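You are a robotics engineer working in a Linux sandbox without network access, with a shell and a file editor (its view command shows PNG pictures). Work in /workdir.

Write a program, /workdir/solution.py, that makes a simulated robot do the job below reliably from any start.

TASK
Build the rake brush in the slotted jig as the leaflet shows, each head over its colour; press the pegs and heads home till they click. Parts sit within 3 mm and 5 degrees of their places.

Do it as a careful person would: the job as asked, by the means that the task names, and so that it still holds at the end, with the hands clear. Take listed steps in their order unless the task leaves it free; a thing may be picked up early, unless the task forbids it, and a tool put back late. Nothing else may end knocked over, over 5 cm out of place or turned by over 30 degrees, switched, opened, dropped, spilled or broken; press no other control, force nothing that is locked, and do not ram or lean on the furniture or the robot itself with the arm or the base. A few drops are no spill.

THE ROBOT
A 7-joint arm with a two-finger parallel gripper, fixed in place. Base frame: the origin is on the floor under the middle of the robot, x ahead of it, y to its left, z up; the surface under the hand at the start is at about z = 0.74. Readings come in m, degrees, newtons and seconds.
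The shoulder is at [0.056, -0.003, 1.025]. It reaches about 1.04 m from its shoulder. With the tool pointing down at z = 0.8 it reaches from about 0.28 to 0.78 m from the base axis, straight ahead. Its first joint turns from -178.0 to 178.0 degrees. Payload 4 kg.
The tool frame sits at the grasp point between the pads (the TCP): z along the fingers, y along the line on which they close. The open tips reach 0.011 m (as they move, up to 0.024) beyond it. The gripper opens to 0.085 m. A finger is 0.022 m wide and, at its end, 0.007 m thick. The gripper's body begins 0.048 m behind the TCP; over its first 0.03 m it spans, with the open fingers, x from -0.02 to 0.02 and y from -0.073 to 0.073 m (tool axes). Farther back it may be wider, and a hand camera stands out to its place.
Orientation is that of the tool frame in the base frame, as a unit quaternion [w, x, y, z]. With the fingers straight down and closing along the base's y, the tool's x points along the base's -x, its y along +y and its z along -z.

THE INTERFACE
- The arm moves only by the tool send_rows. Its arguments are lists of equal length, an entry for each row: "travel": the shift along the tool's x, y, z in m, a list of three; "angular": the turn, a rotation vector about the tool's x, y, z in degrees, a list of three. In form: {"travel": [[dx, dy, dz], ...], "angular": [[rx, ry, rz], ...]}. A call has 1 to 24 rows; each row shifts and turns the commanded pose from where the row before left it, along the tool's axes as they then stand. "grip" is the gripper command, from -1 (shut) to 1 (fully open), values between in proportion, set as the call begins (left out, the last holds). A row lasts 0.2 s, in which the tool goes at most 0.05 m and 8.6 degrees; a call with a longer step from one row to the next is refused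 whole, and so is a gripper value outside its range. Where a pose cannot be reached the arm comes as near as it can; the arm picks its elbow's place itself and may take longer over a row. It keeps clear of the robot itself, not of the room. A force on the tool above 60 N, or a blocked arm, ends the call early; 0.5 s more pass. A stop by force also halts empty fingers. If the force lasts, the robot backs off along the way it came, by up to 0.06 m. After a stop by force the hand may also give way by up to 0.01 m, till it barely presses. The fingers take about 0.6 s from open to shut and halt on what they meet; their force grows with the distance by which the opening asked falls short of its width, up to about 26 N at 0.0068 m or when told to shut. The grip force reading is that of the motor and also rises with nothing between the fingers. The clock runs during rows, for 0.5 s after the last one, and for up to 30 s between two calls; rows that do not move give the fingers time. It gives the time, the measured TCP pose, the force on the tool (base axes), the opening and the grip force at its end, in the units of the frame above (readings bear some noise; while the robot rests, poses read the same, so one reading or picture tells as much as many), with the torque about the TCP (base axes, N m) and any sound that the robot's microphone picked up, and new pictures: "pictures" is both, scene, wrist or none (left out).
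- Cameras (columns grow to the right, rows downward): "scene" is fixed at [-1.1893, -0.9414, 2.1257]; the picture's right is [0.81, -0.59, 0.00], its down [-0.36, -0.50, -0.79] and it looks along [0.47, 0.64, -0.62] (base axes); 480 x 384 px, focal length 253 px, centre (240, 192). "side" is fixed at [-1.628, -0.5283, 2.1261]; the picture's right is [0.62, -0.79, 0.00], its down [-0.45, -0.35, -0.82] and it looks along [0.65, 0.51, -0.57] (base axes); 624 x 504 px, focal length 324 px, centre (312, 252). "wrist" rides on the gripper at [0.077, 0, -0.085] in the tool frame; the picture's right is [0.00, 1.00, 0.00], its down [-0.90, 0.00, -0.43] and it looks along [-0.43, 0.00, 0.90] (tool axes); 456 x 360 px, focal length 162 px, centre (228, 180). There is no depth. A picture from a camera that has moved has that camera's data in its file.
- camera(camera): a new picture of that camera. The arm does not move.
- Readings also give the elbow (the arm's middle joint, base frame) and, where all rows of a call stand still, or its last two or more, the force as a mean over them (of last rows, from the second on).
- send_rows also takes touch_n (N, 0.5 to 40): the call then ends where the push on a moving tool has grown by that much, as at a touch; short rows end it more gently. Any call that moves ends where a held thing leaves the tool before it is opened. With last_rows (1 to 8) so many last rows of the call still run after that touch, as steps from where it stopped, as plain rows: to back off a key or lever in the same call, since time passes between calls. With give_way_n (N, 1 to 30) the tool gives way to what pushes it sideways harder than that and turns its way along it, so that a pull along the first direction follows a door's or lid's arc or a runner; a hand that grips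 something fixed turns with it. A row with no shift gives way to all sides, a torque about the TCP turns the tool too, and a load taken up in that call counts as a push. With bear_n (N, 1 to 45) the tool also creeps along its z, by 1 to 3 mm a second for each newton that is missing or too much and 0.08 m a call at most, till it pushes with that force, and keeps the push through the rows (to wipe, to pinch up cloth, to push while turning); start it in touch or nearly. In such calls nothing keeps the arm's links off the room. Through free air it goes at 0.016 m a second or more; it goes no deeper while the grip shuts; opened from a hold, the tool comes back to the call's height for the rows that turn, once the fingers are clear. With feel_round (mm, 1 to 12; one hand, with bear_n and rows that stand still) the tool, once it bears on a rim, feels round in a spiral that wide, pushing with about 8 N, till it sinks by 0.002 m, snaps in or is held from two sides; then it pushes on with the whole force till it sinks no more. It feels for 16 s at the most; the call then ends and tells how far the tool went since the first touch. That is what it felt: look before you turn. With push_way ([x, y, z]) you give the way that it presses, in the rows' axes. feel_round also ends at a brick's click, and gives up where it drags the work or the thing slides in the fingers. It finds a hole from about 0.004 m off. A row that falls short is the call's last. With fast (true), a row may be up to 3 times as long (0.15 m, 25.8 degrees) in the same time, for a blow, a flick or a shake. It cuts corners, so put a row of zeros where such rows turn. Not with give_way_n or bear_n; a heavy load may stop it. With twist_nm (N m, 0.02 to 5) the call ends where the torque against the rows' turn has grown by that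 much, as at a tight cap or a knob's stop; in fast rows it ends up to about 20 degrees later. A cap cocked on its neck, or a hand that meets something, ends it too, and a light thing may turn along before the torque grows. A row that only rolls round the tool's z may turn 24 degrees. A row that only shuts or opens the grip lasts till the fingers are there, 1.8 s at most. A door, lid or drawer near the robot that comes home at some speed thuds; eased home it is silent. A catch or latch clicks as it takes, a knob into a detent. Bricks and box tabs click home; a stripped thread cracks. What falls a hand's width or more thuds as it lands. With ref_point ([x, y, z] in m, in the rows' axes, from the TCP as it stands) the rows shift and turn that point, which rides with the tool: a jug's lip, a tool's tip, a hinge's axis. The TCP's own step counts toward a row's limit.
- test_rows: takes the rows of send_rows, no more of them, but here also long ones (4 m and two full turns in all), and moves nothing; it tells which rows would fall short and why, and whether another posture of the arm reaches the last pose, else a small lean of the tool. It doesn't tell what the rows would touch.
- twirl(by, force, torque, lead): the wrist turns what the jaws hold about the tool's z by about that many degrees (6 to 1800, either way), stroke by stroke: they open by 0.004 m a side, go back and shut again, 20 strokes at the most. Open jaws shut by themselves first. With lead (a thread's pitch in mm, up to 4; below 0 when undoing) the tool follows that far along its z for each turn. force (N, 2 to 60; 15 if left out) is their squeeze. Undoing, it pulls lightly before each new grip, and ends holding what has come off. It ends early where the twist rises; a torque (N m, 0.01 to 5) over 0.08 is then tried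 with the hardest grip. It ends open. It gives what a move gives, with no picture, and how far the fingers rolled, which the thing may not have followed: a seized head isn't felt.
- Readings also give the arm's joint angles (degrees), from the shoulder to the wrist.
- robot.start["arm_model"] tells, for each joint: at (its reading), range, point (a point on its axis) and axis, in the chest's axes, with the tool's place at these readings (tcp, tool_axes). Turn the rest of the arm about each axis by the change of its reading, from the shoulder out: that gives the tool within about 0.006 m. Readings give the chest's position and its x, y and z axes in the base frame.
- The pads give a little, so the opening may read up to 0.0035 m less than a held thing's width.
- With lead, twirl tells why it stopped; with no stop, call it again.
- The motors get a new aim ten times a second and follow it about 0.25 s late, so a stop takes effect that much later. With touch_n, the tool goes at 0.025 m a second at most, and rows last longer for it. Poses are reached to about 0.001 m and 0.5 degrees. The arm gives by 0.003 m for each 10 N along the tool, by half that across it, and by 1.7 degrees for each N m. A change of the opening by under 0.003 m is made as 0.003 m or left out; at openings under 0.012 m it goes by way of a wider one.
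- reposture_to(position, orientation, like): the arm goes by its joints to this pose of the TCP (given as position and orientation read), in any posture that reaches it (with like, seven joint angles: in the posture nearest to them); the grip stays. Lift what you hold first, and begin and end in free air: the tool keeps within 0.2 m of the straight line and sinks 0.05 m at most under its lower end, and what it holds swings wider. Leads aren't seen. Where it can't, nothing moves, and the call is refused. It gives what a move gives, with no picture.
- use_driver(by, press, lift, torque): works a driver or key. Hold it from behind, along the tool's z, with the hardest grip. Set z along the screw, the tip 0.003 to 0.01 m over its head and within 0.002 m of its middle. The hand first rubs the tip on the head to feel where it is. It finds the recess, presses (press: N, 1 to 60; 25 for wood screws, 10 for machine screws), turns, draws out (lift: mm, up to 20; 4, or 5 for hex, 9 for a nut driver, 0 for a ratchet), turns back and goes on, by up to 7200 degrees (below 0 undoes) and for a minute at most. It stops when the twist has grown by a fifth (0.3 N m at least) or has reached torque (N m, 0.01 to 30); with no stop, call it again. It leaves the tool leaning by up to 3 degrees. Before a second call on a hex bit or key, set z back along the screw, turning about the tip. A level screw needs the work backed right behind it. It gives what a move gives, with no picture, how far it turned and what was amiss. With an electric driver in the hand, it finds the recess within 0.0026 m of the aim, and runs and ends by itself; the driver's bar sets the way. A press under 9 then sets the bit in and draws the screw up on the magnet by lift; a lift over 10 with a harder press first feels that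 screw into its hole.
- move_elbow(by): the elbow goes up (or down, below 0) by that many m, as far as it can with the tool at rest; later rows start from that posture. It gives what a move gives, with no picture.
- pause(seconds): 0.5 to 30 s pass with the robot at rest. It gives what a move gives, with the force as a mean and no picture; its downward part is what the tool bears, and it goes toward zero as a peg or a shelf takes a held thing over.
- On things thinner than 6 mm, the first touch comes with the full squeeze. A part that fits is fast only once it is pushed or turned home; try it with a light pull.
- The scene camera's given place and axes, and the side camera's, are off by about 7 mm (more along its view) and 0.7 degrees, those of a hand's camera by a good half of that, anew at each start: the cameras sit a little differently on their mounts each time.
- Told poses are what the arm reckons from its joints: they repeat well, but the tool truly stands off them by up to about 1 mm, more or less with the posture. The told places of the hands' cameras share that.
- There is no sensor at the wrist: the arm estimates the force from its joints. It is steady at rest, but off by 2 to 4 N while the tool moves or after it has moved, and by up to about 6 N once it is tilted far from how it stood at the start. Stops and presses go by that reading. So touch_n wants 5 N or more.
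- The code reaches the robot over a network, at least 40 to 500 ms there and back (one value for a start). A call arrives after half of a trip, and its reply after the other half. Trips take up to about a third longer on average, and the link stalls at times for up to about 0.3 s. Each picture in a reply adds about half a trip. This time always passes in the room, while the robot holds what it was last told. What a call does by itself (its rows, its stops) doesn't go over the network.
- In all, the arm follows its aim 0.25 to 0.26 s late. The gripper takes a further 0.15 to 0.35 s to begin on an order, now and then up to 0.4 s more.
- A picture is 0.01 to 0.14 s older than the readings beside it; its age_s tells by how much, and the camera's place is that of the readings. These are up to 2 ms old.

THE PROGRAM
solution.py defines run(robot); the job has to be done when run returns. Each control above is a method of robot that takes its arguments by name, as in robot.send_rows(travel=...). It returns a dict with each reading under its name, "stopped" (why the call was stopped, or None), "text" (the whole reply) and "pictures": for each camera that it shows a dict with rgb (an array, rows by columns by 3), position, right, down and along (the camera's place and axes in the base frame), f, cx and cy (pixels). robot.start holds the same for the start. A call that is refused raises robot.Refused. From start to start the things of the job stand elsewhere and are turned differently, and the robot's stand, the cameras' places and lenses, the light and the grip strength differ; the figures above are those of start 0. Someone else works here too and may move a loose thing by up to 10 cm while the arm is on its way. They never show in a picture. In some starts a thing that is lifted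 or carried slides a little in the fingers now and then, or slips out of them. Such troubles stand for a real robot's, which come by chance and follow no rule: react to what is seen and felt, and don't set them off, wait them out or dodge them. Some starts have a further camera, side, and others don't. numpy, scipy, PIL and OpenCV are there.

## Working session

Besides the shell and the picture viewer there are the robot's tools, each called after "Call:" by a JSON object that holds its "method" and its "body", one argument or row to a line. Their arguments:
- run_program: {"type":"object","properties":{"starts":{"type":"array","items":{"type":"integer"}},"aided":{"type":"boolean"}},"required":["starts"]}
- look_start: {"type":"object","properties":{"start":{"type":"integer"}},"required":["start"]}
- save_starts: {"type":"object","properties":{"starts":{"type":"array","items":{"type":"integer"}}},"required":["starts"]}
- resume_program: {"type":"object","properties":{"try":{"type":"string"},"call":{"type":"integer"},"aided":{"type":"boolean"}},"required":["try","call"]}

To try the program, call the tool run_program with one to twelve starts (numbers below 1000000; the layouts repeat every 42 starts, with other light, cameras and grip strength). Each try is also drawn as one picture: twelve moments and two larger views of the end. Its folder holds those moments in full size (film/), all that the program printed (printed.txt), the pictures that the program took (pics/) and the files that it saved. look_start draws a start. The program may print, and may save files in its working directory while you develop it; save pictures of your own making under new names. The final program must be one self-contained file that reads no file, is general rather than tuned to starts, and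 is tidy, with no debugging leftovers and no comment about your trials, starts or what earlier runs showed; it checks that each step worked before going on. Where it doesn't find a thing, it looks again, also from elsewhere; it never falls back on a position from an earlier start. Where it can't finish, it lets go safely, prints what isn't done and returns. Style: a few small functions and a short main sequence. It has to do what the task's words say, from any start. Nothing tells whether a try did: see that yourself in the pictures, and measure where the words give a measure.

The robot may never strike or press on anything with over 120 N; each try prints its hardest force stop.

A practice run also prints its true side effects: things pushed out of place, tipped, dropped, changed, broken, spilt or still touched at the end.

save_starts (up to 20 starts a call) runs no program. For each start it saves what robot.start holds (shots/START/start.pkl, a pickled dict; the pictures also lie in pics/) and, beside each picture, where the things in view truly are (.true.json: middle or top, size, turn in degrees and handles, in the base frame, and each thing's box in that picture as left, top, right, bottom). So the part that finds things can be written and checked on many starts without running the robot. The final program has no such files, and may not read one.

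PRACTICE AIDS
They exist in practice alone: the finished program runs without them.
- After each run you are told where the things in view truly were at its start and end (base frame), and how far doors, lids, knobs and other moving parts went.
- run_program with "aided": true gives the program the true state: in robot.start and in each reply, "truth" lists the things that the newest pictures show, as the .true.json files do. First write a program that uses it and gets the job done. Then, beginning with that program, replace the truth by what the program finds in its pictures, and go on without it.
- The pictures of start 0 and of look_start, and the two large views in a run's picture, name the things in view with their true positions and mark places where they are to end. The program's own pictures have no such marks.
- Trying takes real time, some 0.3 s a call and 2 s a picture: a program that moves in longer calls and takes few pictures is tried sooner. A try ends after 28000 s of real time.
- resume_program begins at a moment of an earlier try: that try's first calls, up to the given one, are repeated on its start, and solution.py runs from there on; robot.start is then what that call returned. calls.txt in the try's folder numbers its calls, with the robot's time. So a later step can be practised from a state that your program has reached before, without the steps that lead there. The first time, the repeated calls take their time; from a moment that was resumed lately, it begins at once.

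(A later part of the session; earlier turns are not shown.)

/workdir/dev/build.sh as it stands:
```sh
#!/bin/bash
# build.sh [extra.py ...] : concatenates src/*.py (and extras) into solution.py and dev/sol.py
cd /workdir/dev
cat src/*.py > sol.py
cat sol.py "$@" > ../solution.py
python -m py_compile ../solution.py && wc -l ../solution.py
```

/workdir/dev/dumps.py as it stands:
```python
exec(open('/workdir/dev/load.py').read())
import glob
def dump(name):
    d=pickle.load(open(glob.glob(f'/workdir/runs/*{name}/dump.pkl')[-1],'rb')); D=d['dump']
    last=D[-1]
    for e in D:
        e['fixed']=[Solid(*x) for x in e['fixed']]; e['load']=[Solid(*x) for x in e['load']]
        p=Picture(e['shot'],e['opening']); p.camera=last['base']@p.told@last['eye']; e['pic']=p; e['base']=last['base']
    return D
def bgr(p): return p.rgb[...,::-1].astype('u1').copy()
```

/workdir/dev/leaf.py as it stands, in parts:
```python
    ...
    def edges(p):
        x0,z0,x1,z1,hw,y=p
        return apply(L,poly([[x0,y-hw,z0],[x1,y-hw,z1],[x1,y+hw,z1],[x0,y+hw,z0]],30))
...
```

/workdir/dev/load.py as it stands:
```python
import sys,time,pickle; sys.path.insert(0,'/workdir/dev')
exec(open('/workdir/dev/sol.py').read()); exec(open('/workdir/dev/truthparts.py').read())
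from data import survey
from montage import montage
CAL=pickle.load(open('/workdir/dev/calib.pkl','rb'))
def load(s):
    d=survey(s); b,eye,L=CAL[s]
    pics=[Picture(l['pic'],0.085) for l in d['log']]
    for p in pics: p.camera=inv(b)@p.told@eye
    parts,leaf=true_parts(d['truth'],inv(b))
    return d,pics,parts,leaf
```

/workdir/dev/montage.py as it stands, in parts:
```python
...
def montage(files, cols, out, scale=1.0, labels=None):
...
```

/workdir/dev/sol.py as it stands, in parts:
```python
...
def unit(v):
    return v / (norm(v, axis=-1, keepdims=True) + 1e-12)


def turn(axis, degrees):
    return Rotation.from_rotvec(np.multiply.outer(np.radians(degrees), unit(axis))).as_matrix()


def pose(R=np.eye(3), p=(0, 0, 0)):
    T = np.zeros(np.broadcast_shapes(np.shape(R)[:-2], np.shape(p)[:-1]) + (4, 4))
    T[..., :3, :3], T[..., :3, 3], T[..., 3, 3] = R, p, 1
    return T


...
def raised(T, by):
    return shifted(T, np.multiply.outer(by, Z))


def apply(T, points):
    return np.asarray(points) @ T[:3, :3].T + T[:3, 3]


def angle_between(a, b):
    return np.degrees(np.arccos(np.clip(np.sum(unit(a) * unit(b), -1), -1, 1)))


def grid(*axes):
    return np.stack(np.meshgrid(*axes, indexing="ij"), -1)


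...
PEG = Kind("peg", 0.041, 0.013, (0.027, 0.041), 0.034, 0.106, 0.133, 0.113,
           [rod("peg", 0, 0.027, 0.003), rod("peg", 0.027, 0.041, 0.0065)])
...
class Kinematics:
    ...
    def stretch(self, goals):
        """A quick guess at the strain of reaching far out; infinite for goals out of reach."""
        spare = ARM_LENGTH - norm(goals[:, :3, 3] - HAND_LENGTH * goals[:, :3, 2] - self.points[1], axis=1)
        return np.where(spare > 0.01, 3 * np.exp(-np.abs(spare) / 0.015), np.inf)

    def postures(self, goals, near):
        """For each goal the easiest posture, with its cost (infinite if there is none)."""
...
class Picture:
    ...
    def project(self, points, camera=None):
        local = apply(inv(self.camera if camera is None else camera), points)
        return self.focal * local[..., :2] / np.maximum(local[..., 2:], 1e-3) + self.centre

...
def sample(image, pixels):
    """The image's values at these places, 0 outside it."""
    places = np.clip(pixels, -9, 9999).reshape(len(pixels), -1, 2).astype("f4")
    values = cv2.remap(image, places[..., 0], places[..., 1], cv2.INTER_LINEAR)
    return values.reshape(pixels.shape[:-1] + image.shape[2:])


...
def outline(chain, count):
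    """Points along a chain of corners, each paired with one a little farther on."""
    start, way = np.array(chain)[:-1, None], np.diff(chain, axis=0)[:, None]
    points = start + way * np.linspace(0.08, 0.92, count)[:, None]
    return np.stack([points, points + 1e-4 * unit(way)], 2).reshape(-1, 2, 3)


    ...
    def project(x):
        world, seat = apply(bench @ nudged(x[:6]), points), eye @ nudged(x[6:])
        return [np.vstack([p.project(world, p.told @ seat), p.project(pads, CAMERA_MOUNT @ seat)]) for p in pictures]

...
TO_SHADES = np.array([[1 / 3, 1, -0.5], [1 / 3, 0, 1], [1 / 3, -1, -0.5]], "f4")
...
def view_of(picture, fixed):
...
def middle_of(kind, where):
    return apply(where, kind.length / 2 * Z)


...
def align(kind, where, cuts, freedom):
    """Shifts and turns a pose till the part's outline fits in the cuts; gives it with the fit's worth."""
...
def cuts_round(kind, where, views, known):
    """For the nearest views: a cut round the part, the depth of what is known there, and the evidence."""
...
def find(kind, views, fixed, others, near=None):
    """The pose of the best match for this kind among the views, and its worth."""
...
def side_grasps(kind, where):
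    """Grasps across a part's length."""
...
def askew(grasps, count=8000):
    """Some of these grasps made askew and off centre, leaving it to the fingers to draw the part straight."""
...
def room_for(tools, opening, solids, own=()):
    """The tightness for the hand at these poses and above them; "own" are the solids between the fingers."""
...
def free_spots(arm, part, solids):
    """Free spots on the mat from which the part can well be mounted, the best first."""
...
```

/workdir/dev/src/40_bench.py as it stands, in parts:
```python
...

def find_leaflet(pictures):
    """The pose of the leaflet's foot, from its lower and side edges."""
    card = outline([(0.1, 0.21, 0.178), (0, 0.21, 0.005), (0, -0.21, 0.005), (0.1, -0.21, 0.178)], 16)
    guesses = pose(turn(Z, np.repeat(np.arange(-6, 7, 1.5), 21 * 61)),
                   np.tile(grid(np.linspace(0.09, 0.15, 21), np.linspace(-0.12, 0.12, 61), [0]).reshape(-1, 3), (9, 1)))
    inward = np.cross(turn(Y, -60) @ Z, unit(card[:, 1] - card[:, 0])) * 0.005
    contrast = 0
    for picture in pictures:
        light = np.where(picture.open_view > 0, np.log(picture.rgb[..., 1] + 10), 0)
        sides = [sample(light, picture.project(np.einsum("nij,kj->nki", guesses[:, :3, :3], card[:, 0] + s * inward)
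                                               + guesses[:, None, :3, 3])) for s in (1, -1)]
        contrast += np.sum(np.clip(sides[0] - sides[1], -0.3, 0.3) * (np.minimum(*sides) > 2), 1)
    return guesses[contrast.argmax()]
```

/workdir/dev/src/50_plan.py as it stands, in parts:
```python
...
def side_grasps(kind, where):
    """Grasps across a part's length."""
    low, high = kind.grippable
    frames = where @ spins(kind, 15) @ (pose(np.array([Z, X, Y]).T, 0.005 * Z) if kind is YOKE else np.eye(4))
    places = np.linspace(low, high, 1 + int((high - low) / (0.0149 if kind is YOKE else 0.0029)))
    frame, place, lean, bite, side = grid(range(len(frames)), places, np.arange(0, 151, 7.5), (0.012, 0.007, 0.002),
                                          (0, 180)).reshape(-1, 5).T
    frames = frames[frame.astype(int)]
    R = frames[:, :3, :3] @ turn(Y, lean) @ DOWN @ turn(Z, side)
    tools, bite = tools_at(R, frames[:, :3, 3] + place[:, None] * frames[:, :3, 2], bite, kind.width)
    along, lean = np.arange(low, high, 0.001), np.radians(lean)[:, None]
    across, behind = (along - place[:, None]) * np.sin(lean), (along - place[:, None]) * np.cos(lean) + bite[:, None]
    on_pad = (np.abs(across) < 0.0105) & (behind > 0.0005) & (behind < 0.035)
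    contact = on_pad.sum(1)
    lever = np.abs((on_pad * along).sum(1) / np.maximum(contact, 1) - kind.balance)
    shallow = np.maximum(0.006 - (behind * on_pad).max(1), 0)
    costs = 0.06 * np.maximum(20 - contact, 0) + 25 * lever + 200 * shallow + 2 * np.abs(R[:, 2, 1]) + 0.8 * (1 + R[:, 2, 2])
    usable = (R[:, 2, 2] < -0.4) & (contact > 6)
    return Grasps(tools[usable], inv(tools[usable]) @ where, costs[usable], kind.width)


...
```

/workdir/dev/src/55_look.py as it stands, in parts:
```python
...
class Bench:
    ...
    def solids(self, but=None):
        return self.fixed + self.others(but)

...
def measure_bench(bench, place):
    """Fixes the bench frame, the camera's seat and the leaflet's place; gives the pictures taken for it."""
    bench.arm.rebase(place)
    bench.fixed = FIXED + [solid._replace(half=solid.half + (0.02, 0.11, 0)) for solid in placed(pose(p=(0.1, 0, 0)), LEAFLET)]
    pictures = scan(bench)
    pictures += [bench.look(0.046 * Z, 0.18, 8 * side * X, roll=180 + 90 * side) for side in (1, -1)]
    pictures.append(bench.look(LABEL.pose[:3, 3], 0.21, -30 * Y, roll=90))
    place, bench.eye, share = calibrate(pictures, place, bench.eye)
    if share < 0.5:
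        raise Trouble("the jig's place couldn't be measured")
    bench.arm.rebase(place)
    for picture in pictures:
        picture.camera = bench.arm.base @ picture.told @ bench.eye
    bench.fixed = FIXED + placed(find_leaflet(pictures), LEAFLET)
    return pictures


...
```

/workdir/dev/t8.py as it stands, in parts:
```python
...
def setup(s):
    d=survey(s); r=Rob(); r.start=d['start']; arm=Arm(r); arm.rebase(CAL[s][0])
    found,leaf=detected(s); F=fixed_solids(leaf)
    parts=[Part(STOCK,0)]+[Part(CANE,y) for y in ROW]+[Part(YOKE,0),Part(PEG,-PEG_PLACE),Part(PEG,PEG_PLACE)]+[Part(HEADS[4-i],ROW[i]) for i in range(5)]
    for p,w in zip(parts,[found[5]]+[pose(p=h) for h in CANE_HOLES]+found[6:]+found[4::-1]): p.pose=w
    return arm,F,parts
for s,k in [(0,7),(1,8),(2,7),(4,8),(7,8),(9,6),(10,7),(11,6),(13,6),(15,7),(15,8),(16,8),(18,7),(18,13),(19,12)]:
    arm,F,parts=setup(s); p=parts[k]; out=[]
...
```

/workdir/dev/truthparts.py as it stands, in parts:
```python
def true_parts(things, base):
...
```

View /workdir/view/m.png

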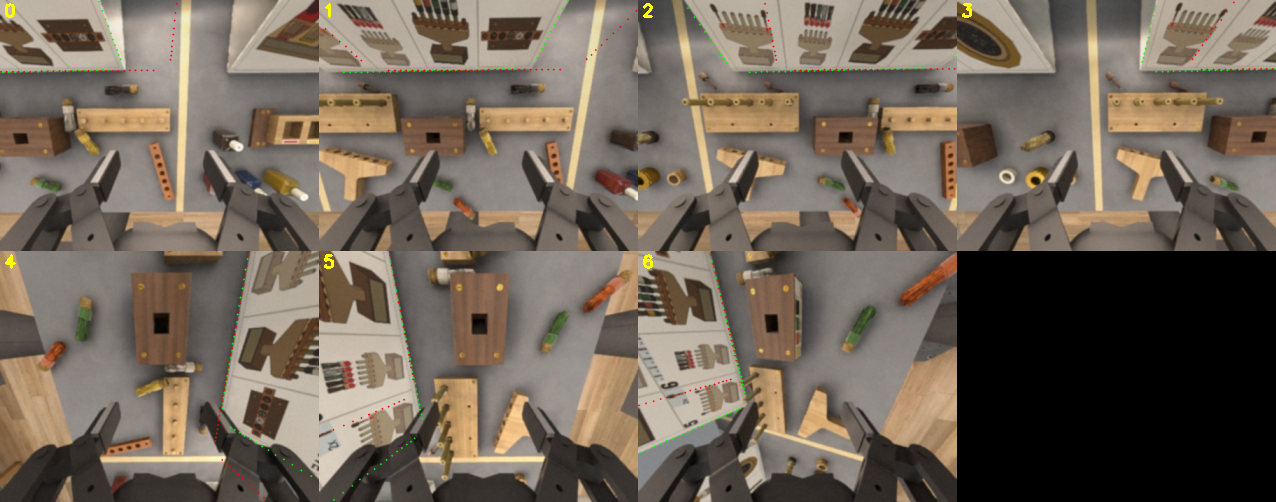

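```bash
cd /workdir/dev; cat > t9.py <<'E'
exec(open('/workdir/dev/dumps.py').read())
def find_leaflet(pictures,mode):
    card = outline([(0.1, 0.21, 0.178), (0, 0.21, 0.005), (0, -0.21, 0.005), (0.1, -0.21, 0.178)], 16)
    yaw, x, y = grid(np.arange(-6, 7, 1.5), np.arange(0.09, 0.15, 0.003), np.arange(-0.12, 0.12, 0.003)).reshape(-1, 3).T
    guesses = pose(turn(Z, yaw), np.c_[x, y, 0 * x])
    inward = np.cross(turn(Y, -60) @ Z, unit(card[:, 1] - card[:, 0]))
    points = np.einsum("nij,skj->snki", guesses[:, :3, :3], card[:, 0] + np.multiply.outer((0.008, 0.004, -0.004, -0.008), inward)) + guesses[:, None, :3, 3]
    contrast = 0
    for picture in pictures:
        pixels = picture.project(points)
        seen = sample(picture.open_view, pixels.reshape(-1,48,2)).reshape(4,-1,48).min(0) > 0.99
        shades = sample(np.log(picture.rgb + 10) @ (TO_SHADES * np.float32([1, 2, 2])), pixels.reshape(-1,48,2)).reshape(4,-1,48,3)
        steps = norm(np.diff(shades, axis=0), axis=-1)
        contrast += np.sum(seen * np.clip(steps[1] - mode*(steps[0] + steps[2]), 0, 0.15), 1)
    b=contrast.argmax(); far=np.abs(y-y[b])>0.02
    return guesses[b], contrast[b]-contrast[far].max(), contrast[b]
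sets=[]
for s in range(20):
    d,pics,parts,leaf=load(s); sets.append((s,pics[3:9],leaf))
for n in ('019_start1','019_start2','019_start6'):
    D=dump(n); sets.append((n,[e['pic'] for e in D[6:13]],true_parts([t for e in D[:13] for t in e['truth'] or []],D[-1]['base'])[1]))
for s,pics,leaf in sets:
    out=[]
    for mode in (0.5,1):
        t0=time.time(); L,m,c=find_leaflet(pics,mode); e=inv(leaf)@L; out.append('%s %.1f m %.1f/%.1f'%((e[:2,3]*1000).round(),np.degrees(e[1,0]),m,c))
    print(s,*out,'%.1f'%(time.time()-t0))
E
python t9.py
```

```text
Traceback (most recent call last):
  File "/workdir/dev/t9.py", line 25, in <module>
    t0=time.time(); L,m,c=find_leaflet(pics,mode); e=inv(leaf)@L; out.append('%s %.1f m %.1f/%.1f'%((e[:2,3]*1000).round(),np.degrees(e[1,0]),m,c))
                          ~~~~~~~~~~~~^^^^^^^^^^^
  File "/workdir/dev/t9.py", line 11, in find_leaflet
    seen = sample(picture.open_view, pixels.reshape(-1,48,2)).reshape(4,-1,48).min(0) > 0.99
           ~~~~~~^^^^^^^^^^^^^^^^^^^^^^^^^^^^^^^^^^^^^^^^^^^^
  File "<string>", line 411, in sample
cv2.error: OpenCV(4.12.0) /io/opencv/modules/imgproc/src/imgwarp.cpp:1713: error: (-215:Assertion failed) dst.cols < SHRT_MAX && dst.rows < SHRT_MAX && src.cols < SHRT_MAX && src.rows < SHRT_MAX in function 'remap'
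```

```bash
cd /workdir/dev; python - <<'E'
s=open('t9.py').read()
a=s.index("    card = outline"); b=s.index("    b=contrast.argmax()")
s=s[:a]+'''    card = outline([(0.08, 0.21, 0.144), (0, 0.21, 0.005), (0, -0.21, 0.005), (0.08, -0.21, 0.144)], 10)
    inward = np.cross(turn(Y, -60) @ Z, unit(card[:, 1] - card[:, 0]))
    yaw, x, y = grid(np.arange(-6, 7, 1.5), np.arange(0.09, 0.15, 0.003), np.arange(-0.12, 0.12, 0.004)).reshape(-1, 3).T
    guesses = pose(turn(Z, yaw), np.c_[x, y, 0 * x])
    lines = [(card[:, 0] + depth * inward) @ guesses[:, :3, :3].transpose(0, 2, 1) + guesses[:, None, :3, 3]
             for depth in (0.008, 0.004, -0.004, -0.008)]
    contrast = 0
    for picture in pictures:
        shade = np.where(picture.open_view[..., None], np.log(picture.rgb + 10), np.nan)
        steps = norm(np.diff([sample(shade, picture.project(line)) for line in lines], axis=0), axis=-1)
        contrast += np.nansum(np.clip(steps[1] - mode*(steps[0] + steps[2]), 0, 0.25), 1)
'''+s[b:]
open('t9.py','w').write(s)
E
python t9.py
```

```text
0 [-1. -1.] 0.0 m 2.2/11.2 [-1. -1.] 0.0 m 2.1/10.7 0.9
1 [-3. -1.] -0.1 m 1.5/10.4 [ 0. -1.] -0.1 m 1.0/9.5 0.9
2 [1. 3.] -0.9 m 1.4/10.7 [1. 3.] -0.9 m 1.9/10.4 1.0
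3 [-1.  1.] 0.1 m 3.3/12.8 [-1.  1.] 0.1 m 3.7/12.7 1.0
4 [-2. -1.] 0.1 m 3.2/13.5 [ 1. -1.] 0.1 m 4.1/13.1 1.0
5 [-0. -2.] -0.5 m 2.0/12.7 [-0. -2.] -0.5 m 2.7/12.3 1.0
6 [-1. -1.] 0.6 m 2.2/11.5 [-1. -1.] 0.6 m 2.4/11.2 1.0
7 [-3. -1.] -0.5 m 4.0/13.0 [-3. -1.] -0.5 m 4.4/12.8 0.9
8 [-1.  2.] 0.0 m 3.4/13.0 [-1. -2.] 0.0 m 4.0/12.7 0.8
9 [0. 1.] 0.2 m 3.9/13.2 [0. 1.] 0.2 m 4.4/13.0 0.9
10 [ 1. -2.] 0.7 m 3.0/12.5 [ 1. -2.] 0.7 m 3.7/12.4 0.9
11 [-1.  0.] 0.0 m 2.2/13.2 [-1.  0.] 0.0 m 3.7/13.0 0.8
12 [-3. -3.] 0.1 m 0.5/10.6 [ 0. -3.] 0.1 m 0.6/10.0 1.0
13 [-1. -0.] -0.0 m 2.6/11.4 [-1. -0.] -0.0 m 2.2/10.9 1.0
14 [ 0. -1.] -0.5 m 2.9/12.3 [ 0. -1.] -0.5 m 3.0/11.8 1.0
15 [3. 2.] -0.4 m 2.1/11.2 [-0.  2.] -0.4 m 1.6/10.5 1.0
16 [-1.  0.] 0.1 m 3.3/13.0 [-1.  0.] 0.1 m 4.0/12.8 1.0
17 [-1.  3.] 0.0 m 1.1/12.6 [-1.  3.] 0.0 m 1.5/11.9 1.1
18 [-3.  0.] 0.1 m 2.3/13.5 [-3.  0.] 0.1 m 4.2/13.5 1.1
19 [-1.  0.] 0.1 m 2.1/12.2 [-1.  0.] 0.1 m 3.0/12.2 1.0
019_start1 [ 1. -1.] -0.0 m 4.7/23.3 [ 1. -1.] -0.0 m 5.5/23.0 1.2
019_start2 [1. 3.] -0.9 m 0.8/17.9 [1. 3.] -0.9 m 0.5/17.2 1.1
019_start6 [-1. -1.] 0.6 m 2.0/19.6 [-1. -1.] 0.6 m 2.5/18.8 1.1
```

```bash
cd /workdir/dev; cat > t10.py <<'E'
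exec(open('/workdir/dev/dumps.py').read())
sets=[]
for s in (12,1,17,3):
    d,pics,parts,leaf=load(s); sets.append((s,pics[6:9],leaf))
for n in ('019_start2',):
    D=dump(n); sets.append((n,[e['pic'] for e in D[6:10]],true_parts([t for e in D[:13] for t in e['truth'] or []],D[-1]['base'])[1]))
ims=[]
for s,pics,leaf in sets:
    g=grid(np.arange(0.17,-0.02,-0.0012),np.arange(0.25,-0.25,-0.0012)); P=apply(leaf,g[...,:1]*np.array([.5,0,.866])+g[...,1:]*Y+0.005*Z)
    for p in (pics[0],pics[-1]): ims.append(sample(p.rgb,p.project(P))[...,::-1].astype('u1').copy())
montage(ims[:2]+ims[4:6]+ims[8:],2,'/workdir/view/m.png',1)
E
python t10.py
```

```text
(no output)
```

View /workdir/view/m.png

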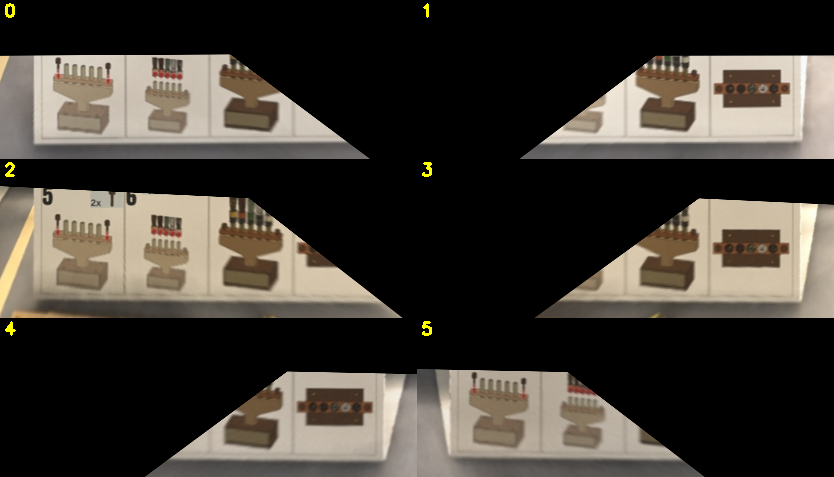

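```bash
cd /workdir/dev; python - <<'E'
s=open('t9.py').read()
a=s.index("    card = outline"); b=s.index("    inward =")
s=s[:a]+'''    card = outline([(0.05, 0.21, 0.092)] + [(0, y, 0.005) for y in np.linspace(0.21, -0.21, 5)] + [(0.05, -0.21, 0.092)], 8)
'''+s[b:]
s=s.replace("np.nansum(np.clip(steps[1] - mode*(steps[0] + steps[2]), 0, 0.25), 1)","np.nansum(np.clip(steps[1] - (steps[0] + steps[2]), 0, mode), 1)").replace("(0.5,1)","(0.12,0.25)")
open('t9.py','w').write(s)
E
python t9.py
```

```text
0 [-1. -1.] 0.0 m 2.6/12.9 [-1. -1.] 0.0 m 5.1/26.0 1.5
1 [ 0. -1.] -0.1 m 1.3/12.0 [ 0. -1.] -0.1 m 2.8/24.6 1.4
2 [1. 3.] -0.9 m 1.7/12.2 [1. 3.] -0.9 m 3.5/25.1 1.4
3 [-1.  1.] 0.1 m 2.7/13.6 [-1.  1.] 0.1 m 6.1/28.2 1.4
4 [ 1. -1.] 0.1 m 1.6/14.0 [ 1. -1.] 0.1 m 3.6/29.0 1.4
5 [-0. -2.] -0.5 m 2.0/14.4 [-0. -2.] -0.5 m 4.0/29.6 1.5
6 [-1. -1.] 0.6 m 1.9/13.4 [-1. -1.] 0.6 m 4.0/27.8 1.4
7 [-3. -1.] -0.5 m 2.6/13.3 [ 0. -1.] -0.5 m 5.4/27.5 1.4
8 [-1. -2.] 0.0 m 2.6/13.6 [-1. -2.] 0.0 m 6.0/28.2 1.3
9 [0. 1.] 0.2 m 2.5/13.6 [0. 1.] 0.2 m 5.5/28.2 1.4
10 [1. 2.] 0.7 m 2.8/13.7 [1. 2.] 0.7 m 6.7/28.5 1.3
11 [-1.  0.] 0.0 m 1.7/13.7 [-1.  0.] 0.0 m 5.3/28.5 1.4
12 [-30.  -7.] 0.1 m 0.9/12.4 [ 0. -3.] 0.1 m 2.4/24.7 1.4
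13 [-1. -0.] -0.0 m 2.0/12.6 [-1. -0.] -0.0 m 3.8/25.5 1.3
14 [ 0. -1.] -0.5 m 2.1/13.4 [ 0. -1.] -0.5 m 4.1/27.6 1.3
15 [3. 2.] -0.4 m 1.5/12.3 [-0.  2.] -0.4 m 3.2/25.4 1.5
16 [-1.  0.] 0.1 m 2.1/13.7 [-1.  0.] 0.1 m 5.7/28.5 1.4
17 [-1. -1.] 0.0 m 0.5/13.9 [-1. -1.] 0.0 m 1.6/28.3 1.4
18 [-3.  0.] 0.1 m 2.2/13.9 [-3.  0.] 0.1 m 6.0/29.0 1.3
19 [-1.  0.] 0.1 m 2.7/13.4 [-1.  0.] 0.1 m 6.0/28.0 1.3
019_start1 [ 1. -1.] -0.0 m 4.0/24.2 [ 1. -1.] -0.0 m 8.7/50.3 1.5
019_start2 [1. 3.] -0.9 m 1.6/22.2 [1. 3.] -0.9 m 2.6/45.2 1.5
019_start6 [-1. -1.] 0.6 m 2.1/22.8 [-1. -1.] 0.6 m 4.5/47.1 1.6
```

```bash
cd /workdir/dev; python - <<'E'
s=open('src/40_bench.py').read()
s=s[:s.index("def find_leaflet")]+'''def find_leaflet(pictures):
    """The pose of the leaflet's foot, from the clean steps of colour across its lower and side edges."""
    card = outline([(0.05, 0.21, 0.092)] + [(0, y, 0.005) for y in np.linspace(0.21, -0.21, 5)] + [(0.05, -0.21, 0.092)], 8)
    inward = np.cross(turn(Y, -60) @ Z, unit(card[:, 1] - card[:, 0]))
    yaw, x, y = grid(np.arange(-6, 7, 1.5), np.arange(0.09, 0.15, 0.003), np.arange(-0.12, 0.12, 0.004)).reshape(-1, 3).T
    guesses = pose(turn(Z, yaw), np.c_[x, y, 0 * x])
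    lines = [(card[:, 0] + depth * inward) @ guesses[:, :3, :3].transpose(0, 2, 1) + guesses[:, None, :3, 3]
             for depth in (0.008, 0.004, -0.004, -0.008)]
    contrast = 0
    for picture in pictures:
        shade = np.where(picture.open_view[..., None], np.log(picture.rgb + 10), np.nan)
        steps = norm(np.diff([sample(shade, picture.project(line)) for line in lines], axis=0), axis=-1)
        contrast += np.nansum(np.clip(steps[1] - steps[0] - steps[2], 0, 0.3), 1)
    return guesses[contrast.argmax()]
'''
open('src/40_bench.py','w').write(s)
s=open('src/55_look.py').read()
s=s.replace("0.21, -30 * Y, roll=90","0.22, -42 * Y, roll=90")
open('src/55_look.py','w').write(s)
s=open('t8.py').read()
open('t11.py','w').write(s[:s.index("for s,k in")]+'''
for s in (9,11):
    arm,F,parts=setup(s); p=parts[6]; others=F+[x for o in parts if o is not p for x in o.solids()]
    g=askew(side_grasps(p.kind,p.pose)); st=arm.kinematics.stretch(raised(g.tools,0.017)); ok=np.isfinite(st)
    print(len(st),ok.sum(), [np.isfinite(room_for(g.tools[ok],w,a,b)).sum() for w in (0.039,0.048,0.06) for a,b in (([],[]),(others,[]),([],p.solids()),(others,p.solids()))])
    print([x[:3,3].round(2) for x in islice(free_spots(arm,p,others),3)])
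    r=room_for(g.tools[ok],0.048,others,p.solids()); c=r+st[ok]+g.costs[ok]; k=np.argsort(c)[:5]; print(c[k].round(1),g.tools[ok][k][:,:3,2].round(2),arm.kinematics.postures(g.tools[ok][k],arm.q)[1])
''')
E
./build.sh; python t11.py
```

```text
1229 ../solution.py
8000 0 [np.int64(0), np.int64(0), np.int64(0), np.int64(0), np.int64(0), np.int64(0), np.int64(0), np.int64(0), np.int64(0), np.int64(0), np.int64(0), np.int64(0)]
[array([-0.15, -0.06,  0.  ]), array([-0.15, -0.03,  0.  ]), array([-0.15, -0.03,  0.  ])]
[] [] []
8000 4 [np.int64(4), np.int64(0), np.int64(1), np.int64(0), np.int64(4), np.int64(0), np.int64(4), np.int64(0), np.int64(4), np.int64(0), np.int64(4), np.int64(0)]
[array([-0.12, -0.18,  0.  ]), array([-0.12, -0.18,  0.  ]), array([-0.15, -0.18,  0.  ])]
[inf inf inf inf] [[ 0.34 -0.17 -0.92]
 [ 0.34 -0.17 -0.92]
 [ 0.35 -0.15 -0.92]
 [ 0.34 -0.17 -0.92]] [3.09906416 3.41995654 3.1971863  3.5764107 ]
```

```bash
cd /workdir/dev; sed -i 's/pose(np.array(\[Z, X, Y\]).T, 0.005 \* Z)/pose(np.array([Z, X, Y]).T, 0.0085 * Z)/' src/50_plan.py; ./build.sh; python t11.py; python t8.py | grep yoke
cat > t12.py <<'E'
exec(open('/workdir/dev/dumps.py').read())
for name in ('019_start2','019_start1','019_start6'):
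  D=dump(name); log=open(glob.glob(f'/workdir/runs/{name}/log.txt')[0]).read().split('\n')
  for i,l in enumerate(log):
    if 'located peg' in l:
        n=int([x for x in log[:i] if x.startswith('   #')][-1].split()[0][1:]); E=[e for e in D if e['n']<=n][-2:]
        c=np.array(eval(l[l.index('['):l.index(']')+1]))/1000
        views=[view_of(e['pic'],e['fixed']) for e in E]
        w,worth=find(PEG,views,E[0]['fixed'],[],c); cuts=cuts_round(PEG,w,views,E[0]['fixed']); out=[]
        for t in (0,8):
            edge=pose(p=(0,0,0.027)); low=w@edge; g=pose(turn(np.cross(w[:3,2],Z),t)@low[:3,:3],low[:3,3])@inv(edge)
            f,v=align(PEG,g,cuts,(0.05, 0.05, 1e-6, 1e-5, 1e-5, 0.5)); f2,v2=align(PEG,g,cuts,(0.05, 0.05, 0.002, 0.3, 0.3, 0.5))
            out.append('%.3f free %.0f z%.1f %.3f'%(v,angle_between(f2[:3,2],Z),middle_of(PEG,f2)[2]*1000,v2))
        print(name,l[-18:],out)
E
python t12.py
```

```text
1229 ../solution.py
8000 436 [np.int64(313), np.int64(140), np.int64(222), np.int64(90), np.int64(313), np.int64(137), np.int64(306), np.int64(132), np.int64(313), np.int64(138), np.int64(313), np.int64(138)]
[array([-0.15, -0.06,  0.  ]), array([-0.15, -0.03,  0.  ]), array([-0.15, -0.03,  0.  ])]
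[2.8 2.8 2.9 2.9 3. ] [[ 0.76  0.24 -0.61]
 [ 0.68  0.2  -0.71]
 [ 0.77  0.19 -0.61]
 [ 0.68  0.19 -0.71]
 [ 0.76  0.21 -0.61]] [0.64418902 0.62350034 0.51705314 0.56144424 0.51780968]
8000 887 [np.int64(644), np.int64(273), np.int64(520), np.int64(202), np.int64(644), np.int64(269), np.int64(632), np.int64(264), np.int64(644), np.int64(257), np.int64(644), np.int64(257)]
[array([-0.12, -0.18,  0.  ]), array([-0.12, -0.18,  0.  ]), array([-0.15, -0.18,  0.  ])]
[1.7 1.8 1.8 1.9 1.9] [[ 0.86 -0.09 -0.5 ]
 [ 0.86 -0.11 -0.5 ]
 [ 0.79 -0.1  -0.61]
 [ 0.79 -0.08 -0.61]
 [ 0.79 -0.09 -0.61]] [0.66509216 0.68140911 0.59498291 0.59167348 0.58136261]
9 yoke [ 133 -310    5] cost 4.2 w22.0 gape 48.0 gap 7.9 own 8.1 z[ 0.75  0.26 -0.61] skew 19 0.5s
11 yoke [ 142 -352    5] cost 3.9 w22.0 gape 39.0 gap 8.7 own 6.1 z[ 0.79 -0.06 -0.61] skew 8 0.5s
13 yoke [63  0  5] cost 4.2 w22.0 gape 48.0 gap 3.0 own 8.3 z[-0. -0. -1.] skew 5 2.4s
019_start2 2] tilt 90/90 1.4s ['0.798 free 82 z12.4 0.190', '0.799 free 75 z12.8 0.232']
019_start2 2] tilt 90/90 1.1s ['0.739 free 98 z14.4 0.494', '0.745 free 107 z12.1 0.241']
019_start2 2] tilt 90/90 1.2s ['0.723 free 110 z42.8 0.415', '0.730 free 80 z54.7 0.529']
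019_start2 2] tilt 82/90 1.9s ['0.657 free 81 z5.6 0.720', '0.722 free 81 z5.6 0.721']
019_start2 2] tilt 90/90 1.7s ['0.718 free 89 z6.3 0.720', '0.694 free 89 z6.2 0.722']
019_start1 2] tilt 90/90 1.3s ['0.705 free 87 z6.8 0.712', '0.698 free 86 z6.8 0.713']
019_start1 2] tilt 90/90 1.4s ['0.722 free 92 z7.6 0.725', '0.685 free 91 z7.6 0.728']
019_start1 7] tilt 82/90 1.7s ['0.640 free 81 z5.4 0.694', '0.692 free 81 z5.4 0.694']
019_start6 0] tilt 90/90 1.6s ['0.736 free 90 z6.5 0.735', '0.705 free 90 z6.5 0.735']
019_start6 0] tilt 90/90 1.5s ['0.721 free 90 z6.3 0.724', '0.689 free 90 z6.2 0.724']
019_start6 5] tilt 90/90 1.6s ['0.687 free 91 z5.8 0.694', '0.670 free 90 z5.8 0.697']
```

```bash
cd /workdir && ls dev dev/src && cat dev/build.sh && wc -l dev/src/*
```

```text
dev:
build.sh
cache
calib.pkl
calib1.py
calib2.py
data.py
debug.py
dettest.py
dumps.py
edge0.py
exp1.py
exp2.py
exp3.py
exp4.py
geo1.py
geo2.npy
geo2.py
geo3.npy
geo3.py
geo4.py
geo5.py
kin.py
lab.py
leaf.py
lib0.py
load.py
montage.py
plantest.py
plot.py
prep.py
sol.py
src
stats.pkl
stats.py
survey_prog.py
t1.py
t10.py
t11.py
t12.py
t2.py
t3.py
t4.py
t5.py
t6.py
t7.py
t8.py
t9.py
truth.py
truthparts.py

dev/src:
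10_base.py
20_models.py
30_arm.py
40_bench.py
45_parts.py
50_plan.py
55_look.py
60_steps.py
#!/bin/bash
# build.sh [extra.py ...] : concatenates src/*.py (and extras) into solution.py and dev/sol.py
cd /workdir/dev
cat src/*.py > sol.py
cat sol.py "$@" > ../solution.py
python -m py_compile ../solution.py && wc -l ../solution.py
  130 dev/src/10_base.py
   69 dev/src/20_models.py
  178 dev/src/30_arm.py
  164 dev/src/40_bench.py
  193 dev/src/45_parts.py
  162 dev/src/50_plan.py
  144 dev/src/55_look.py
  189 dev/src/60_steps.py
 1229 total
```

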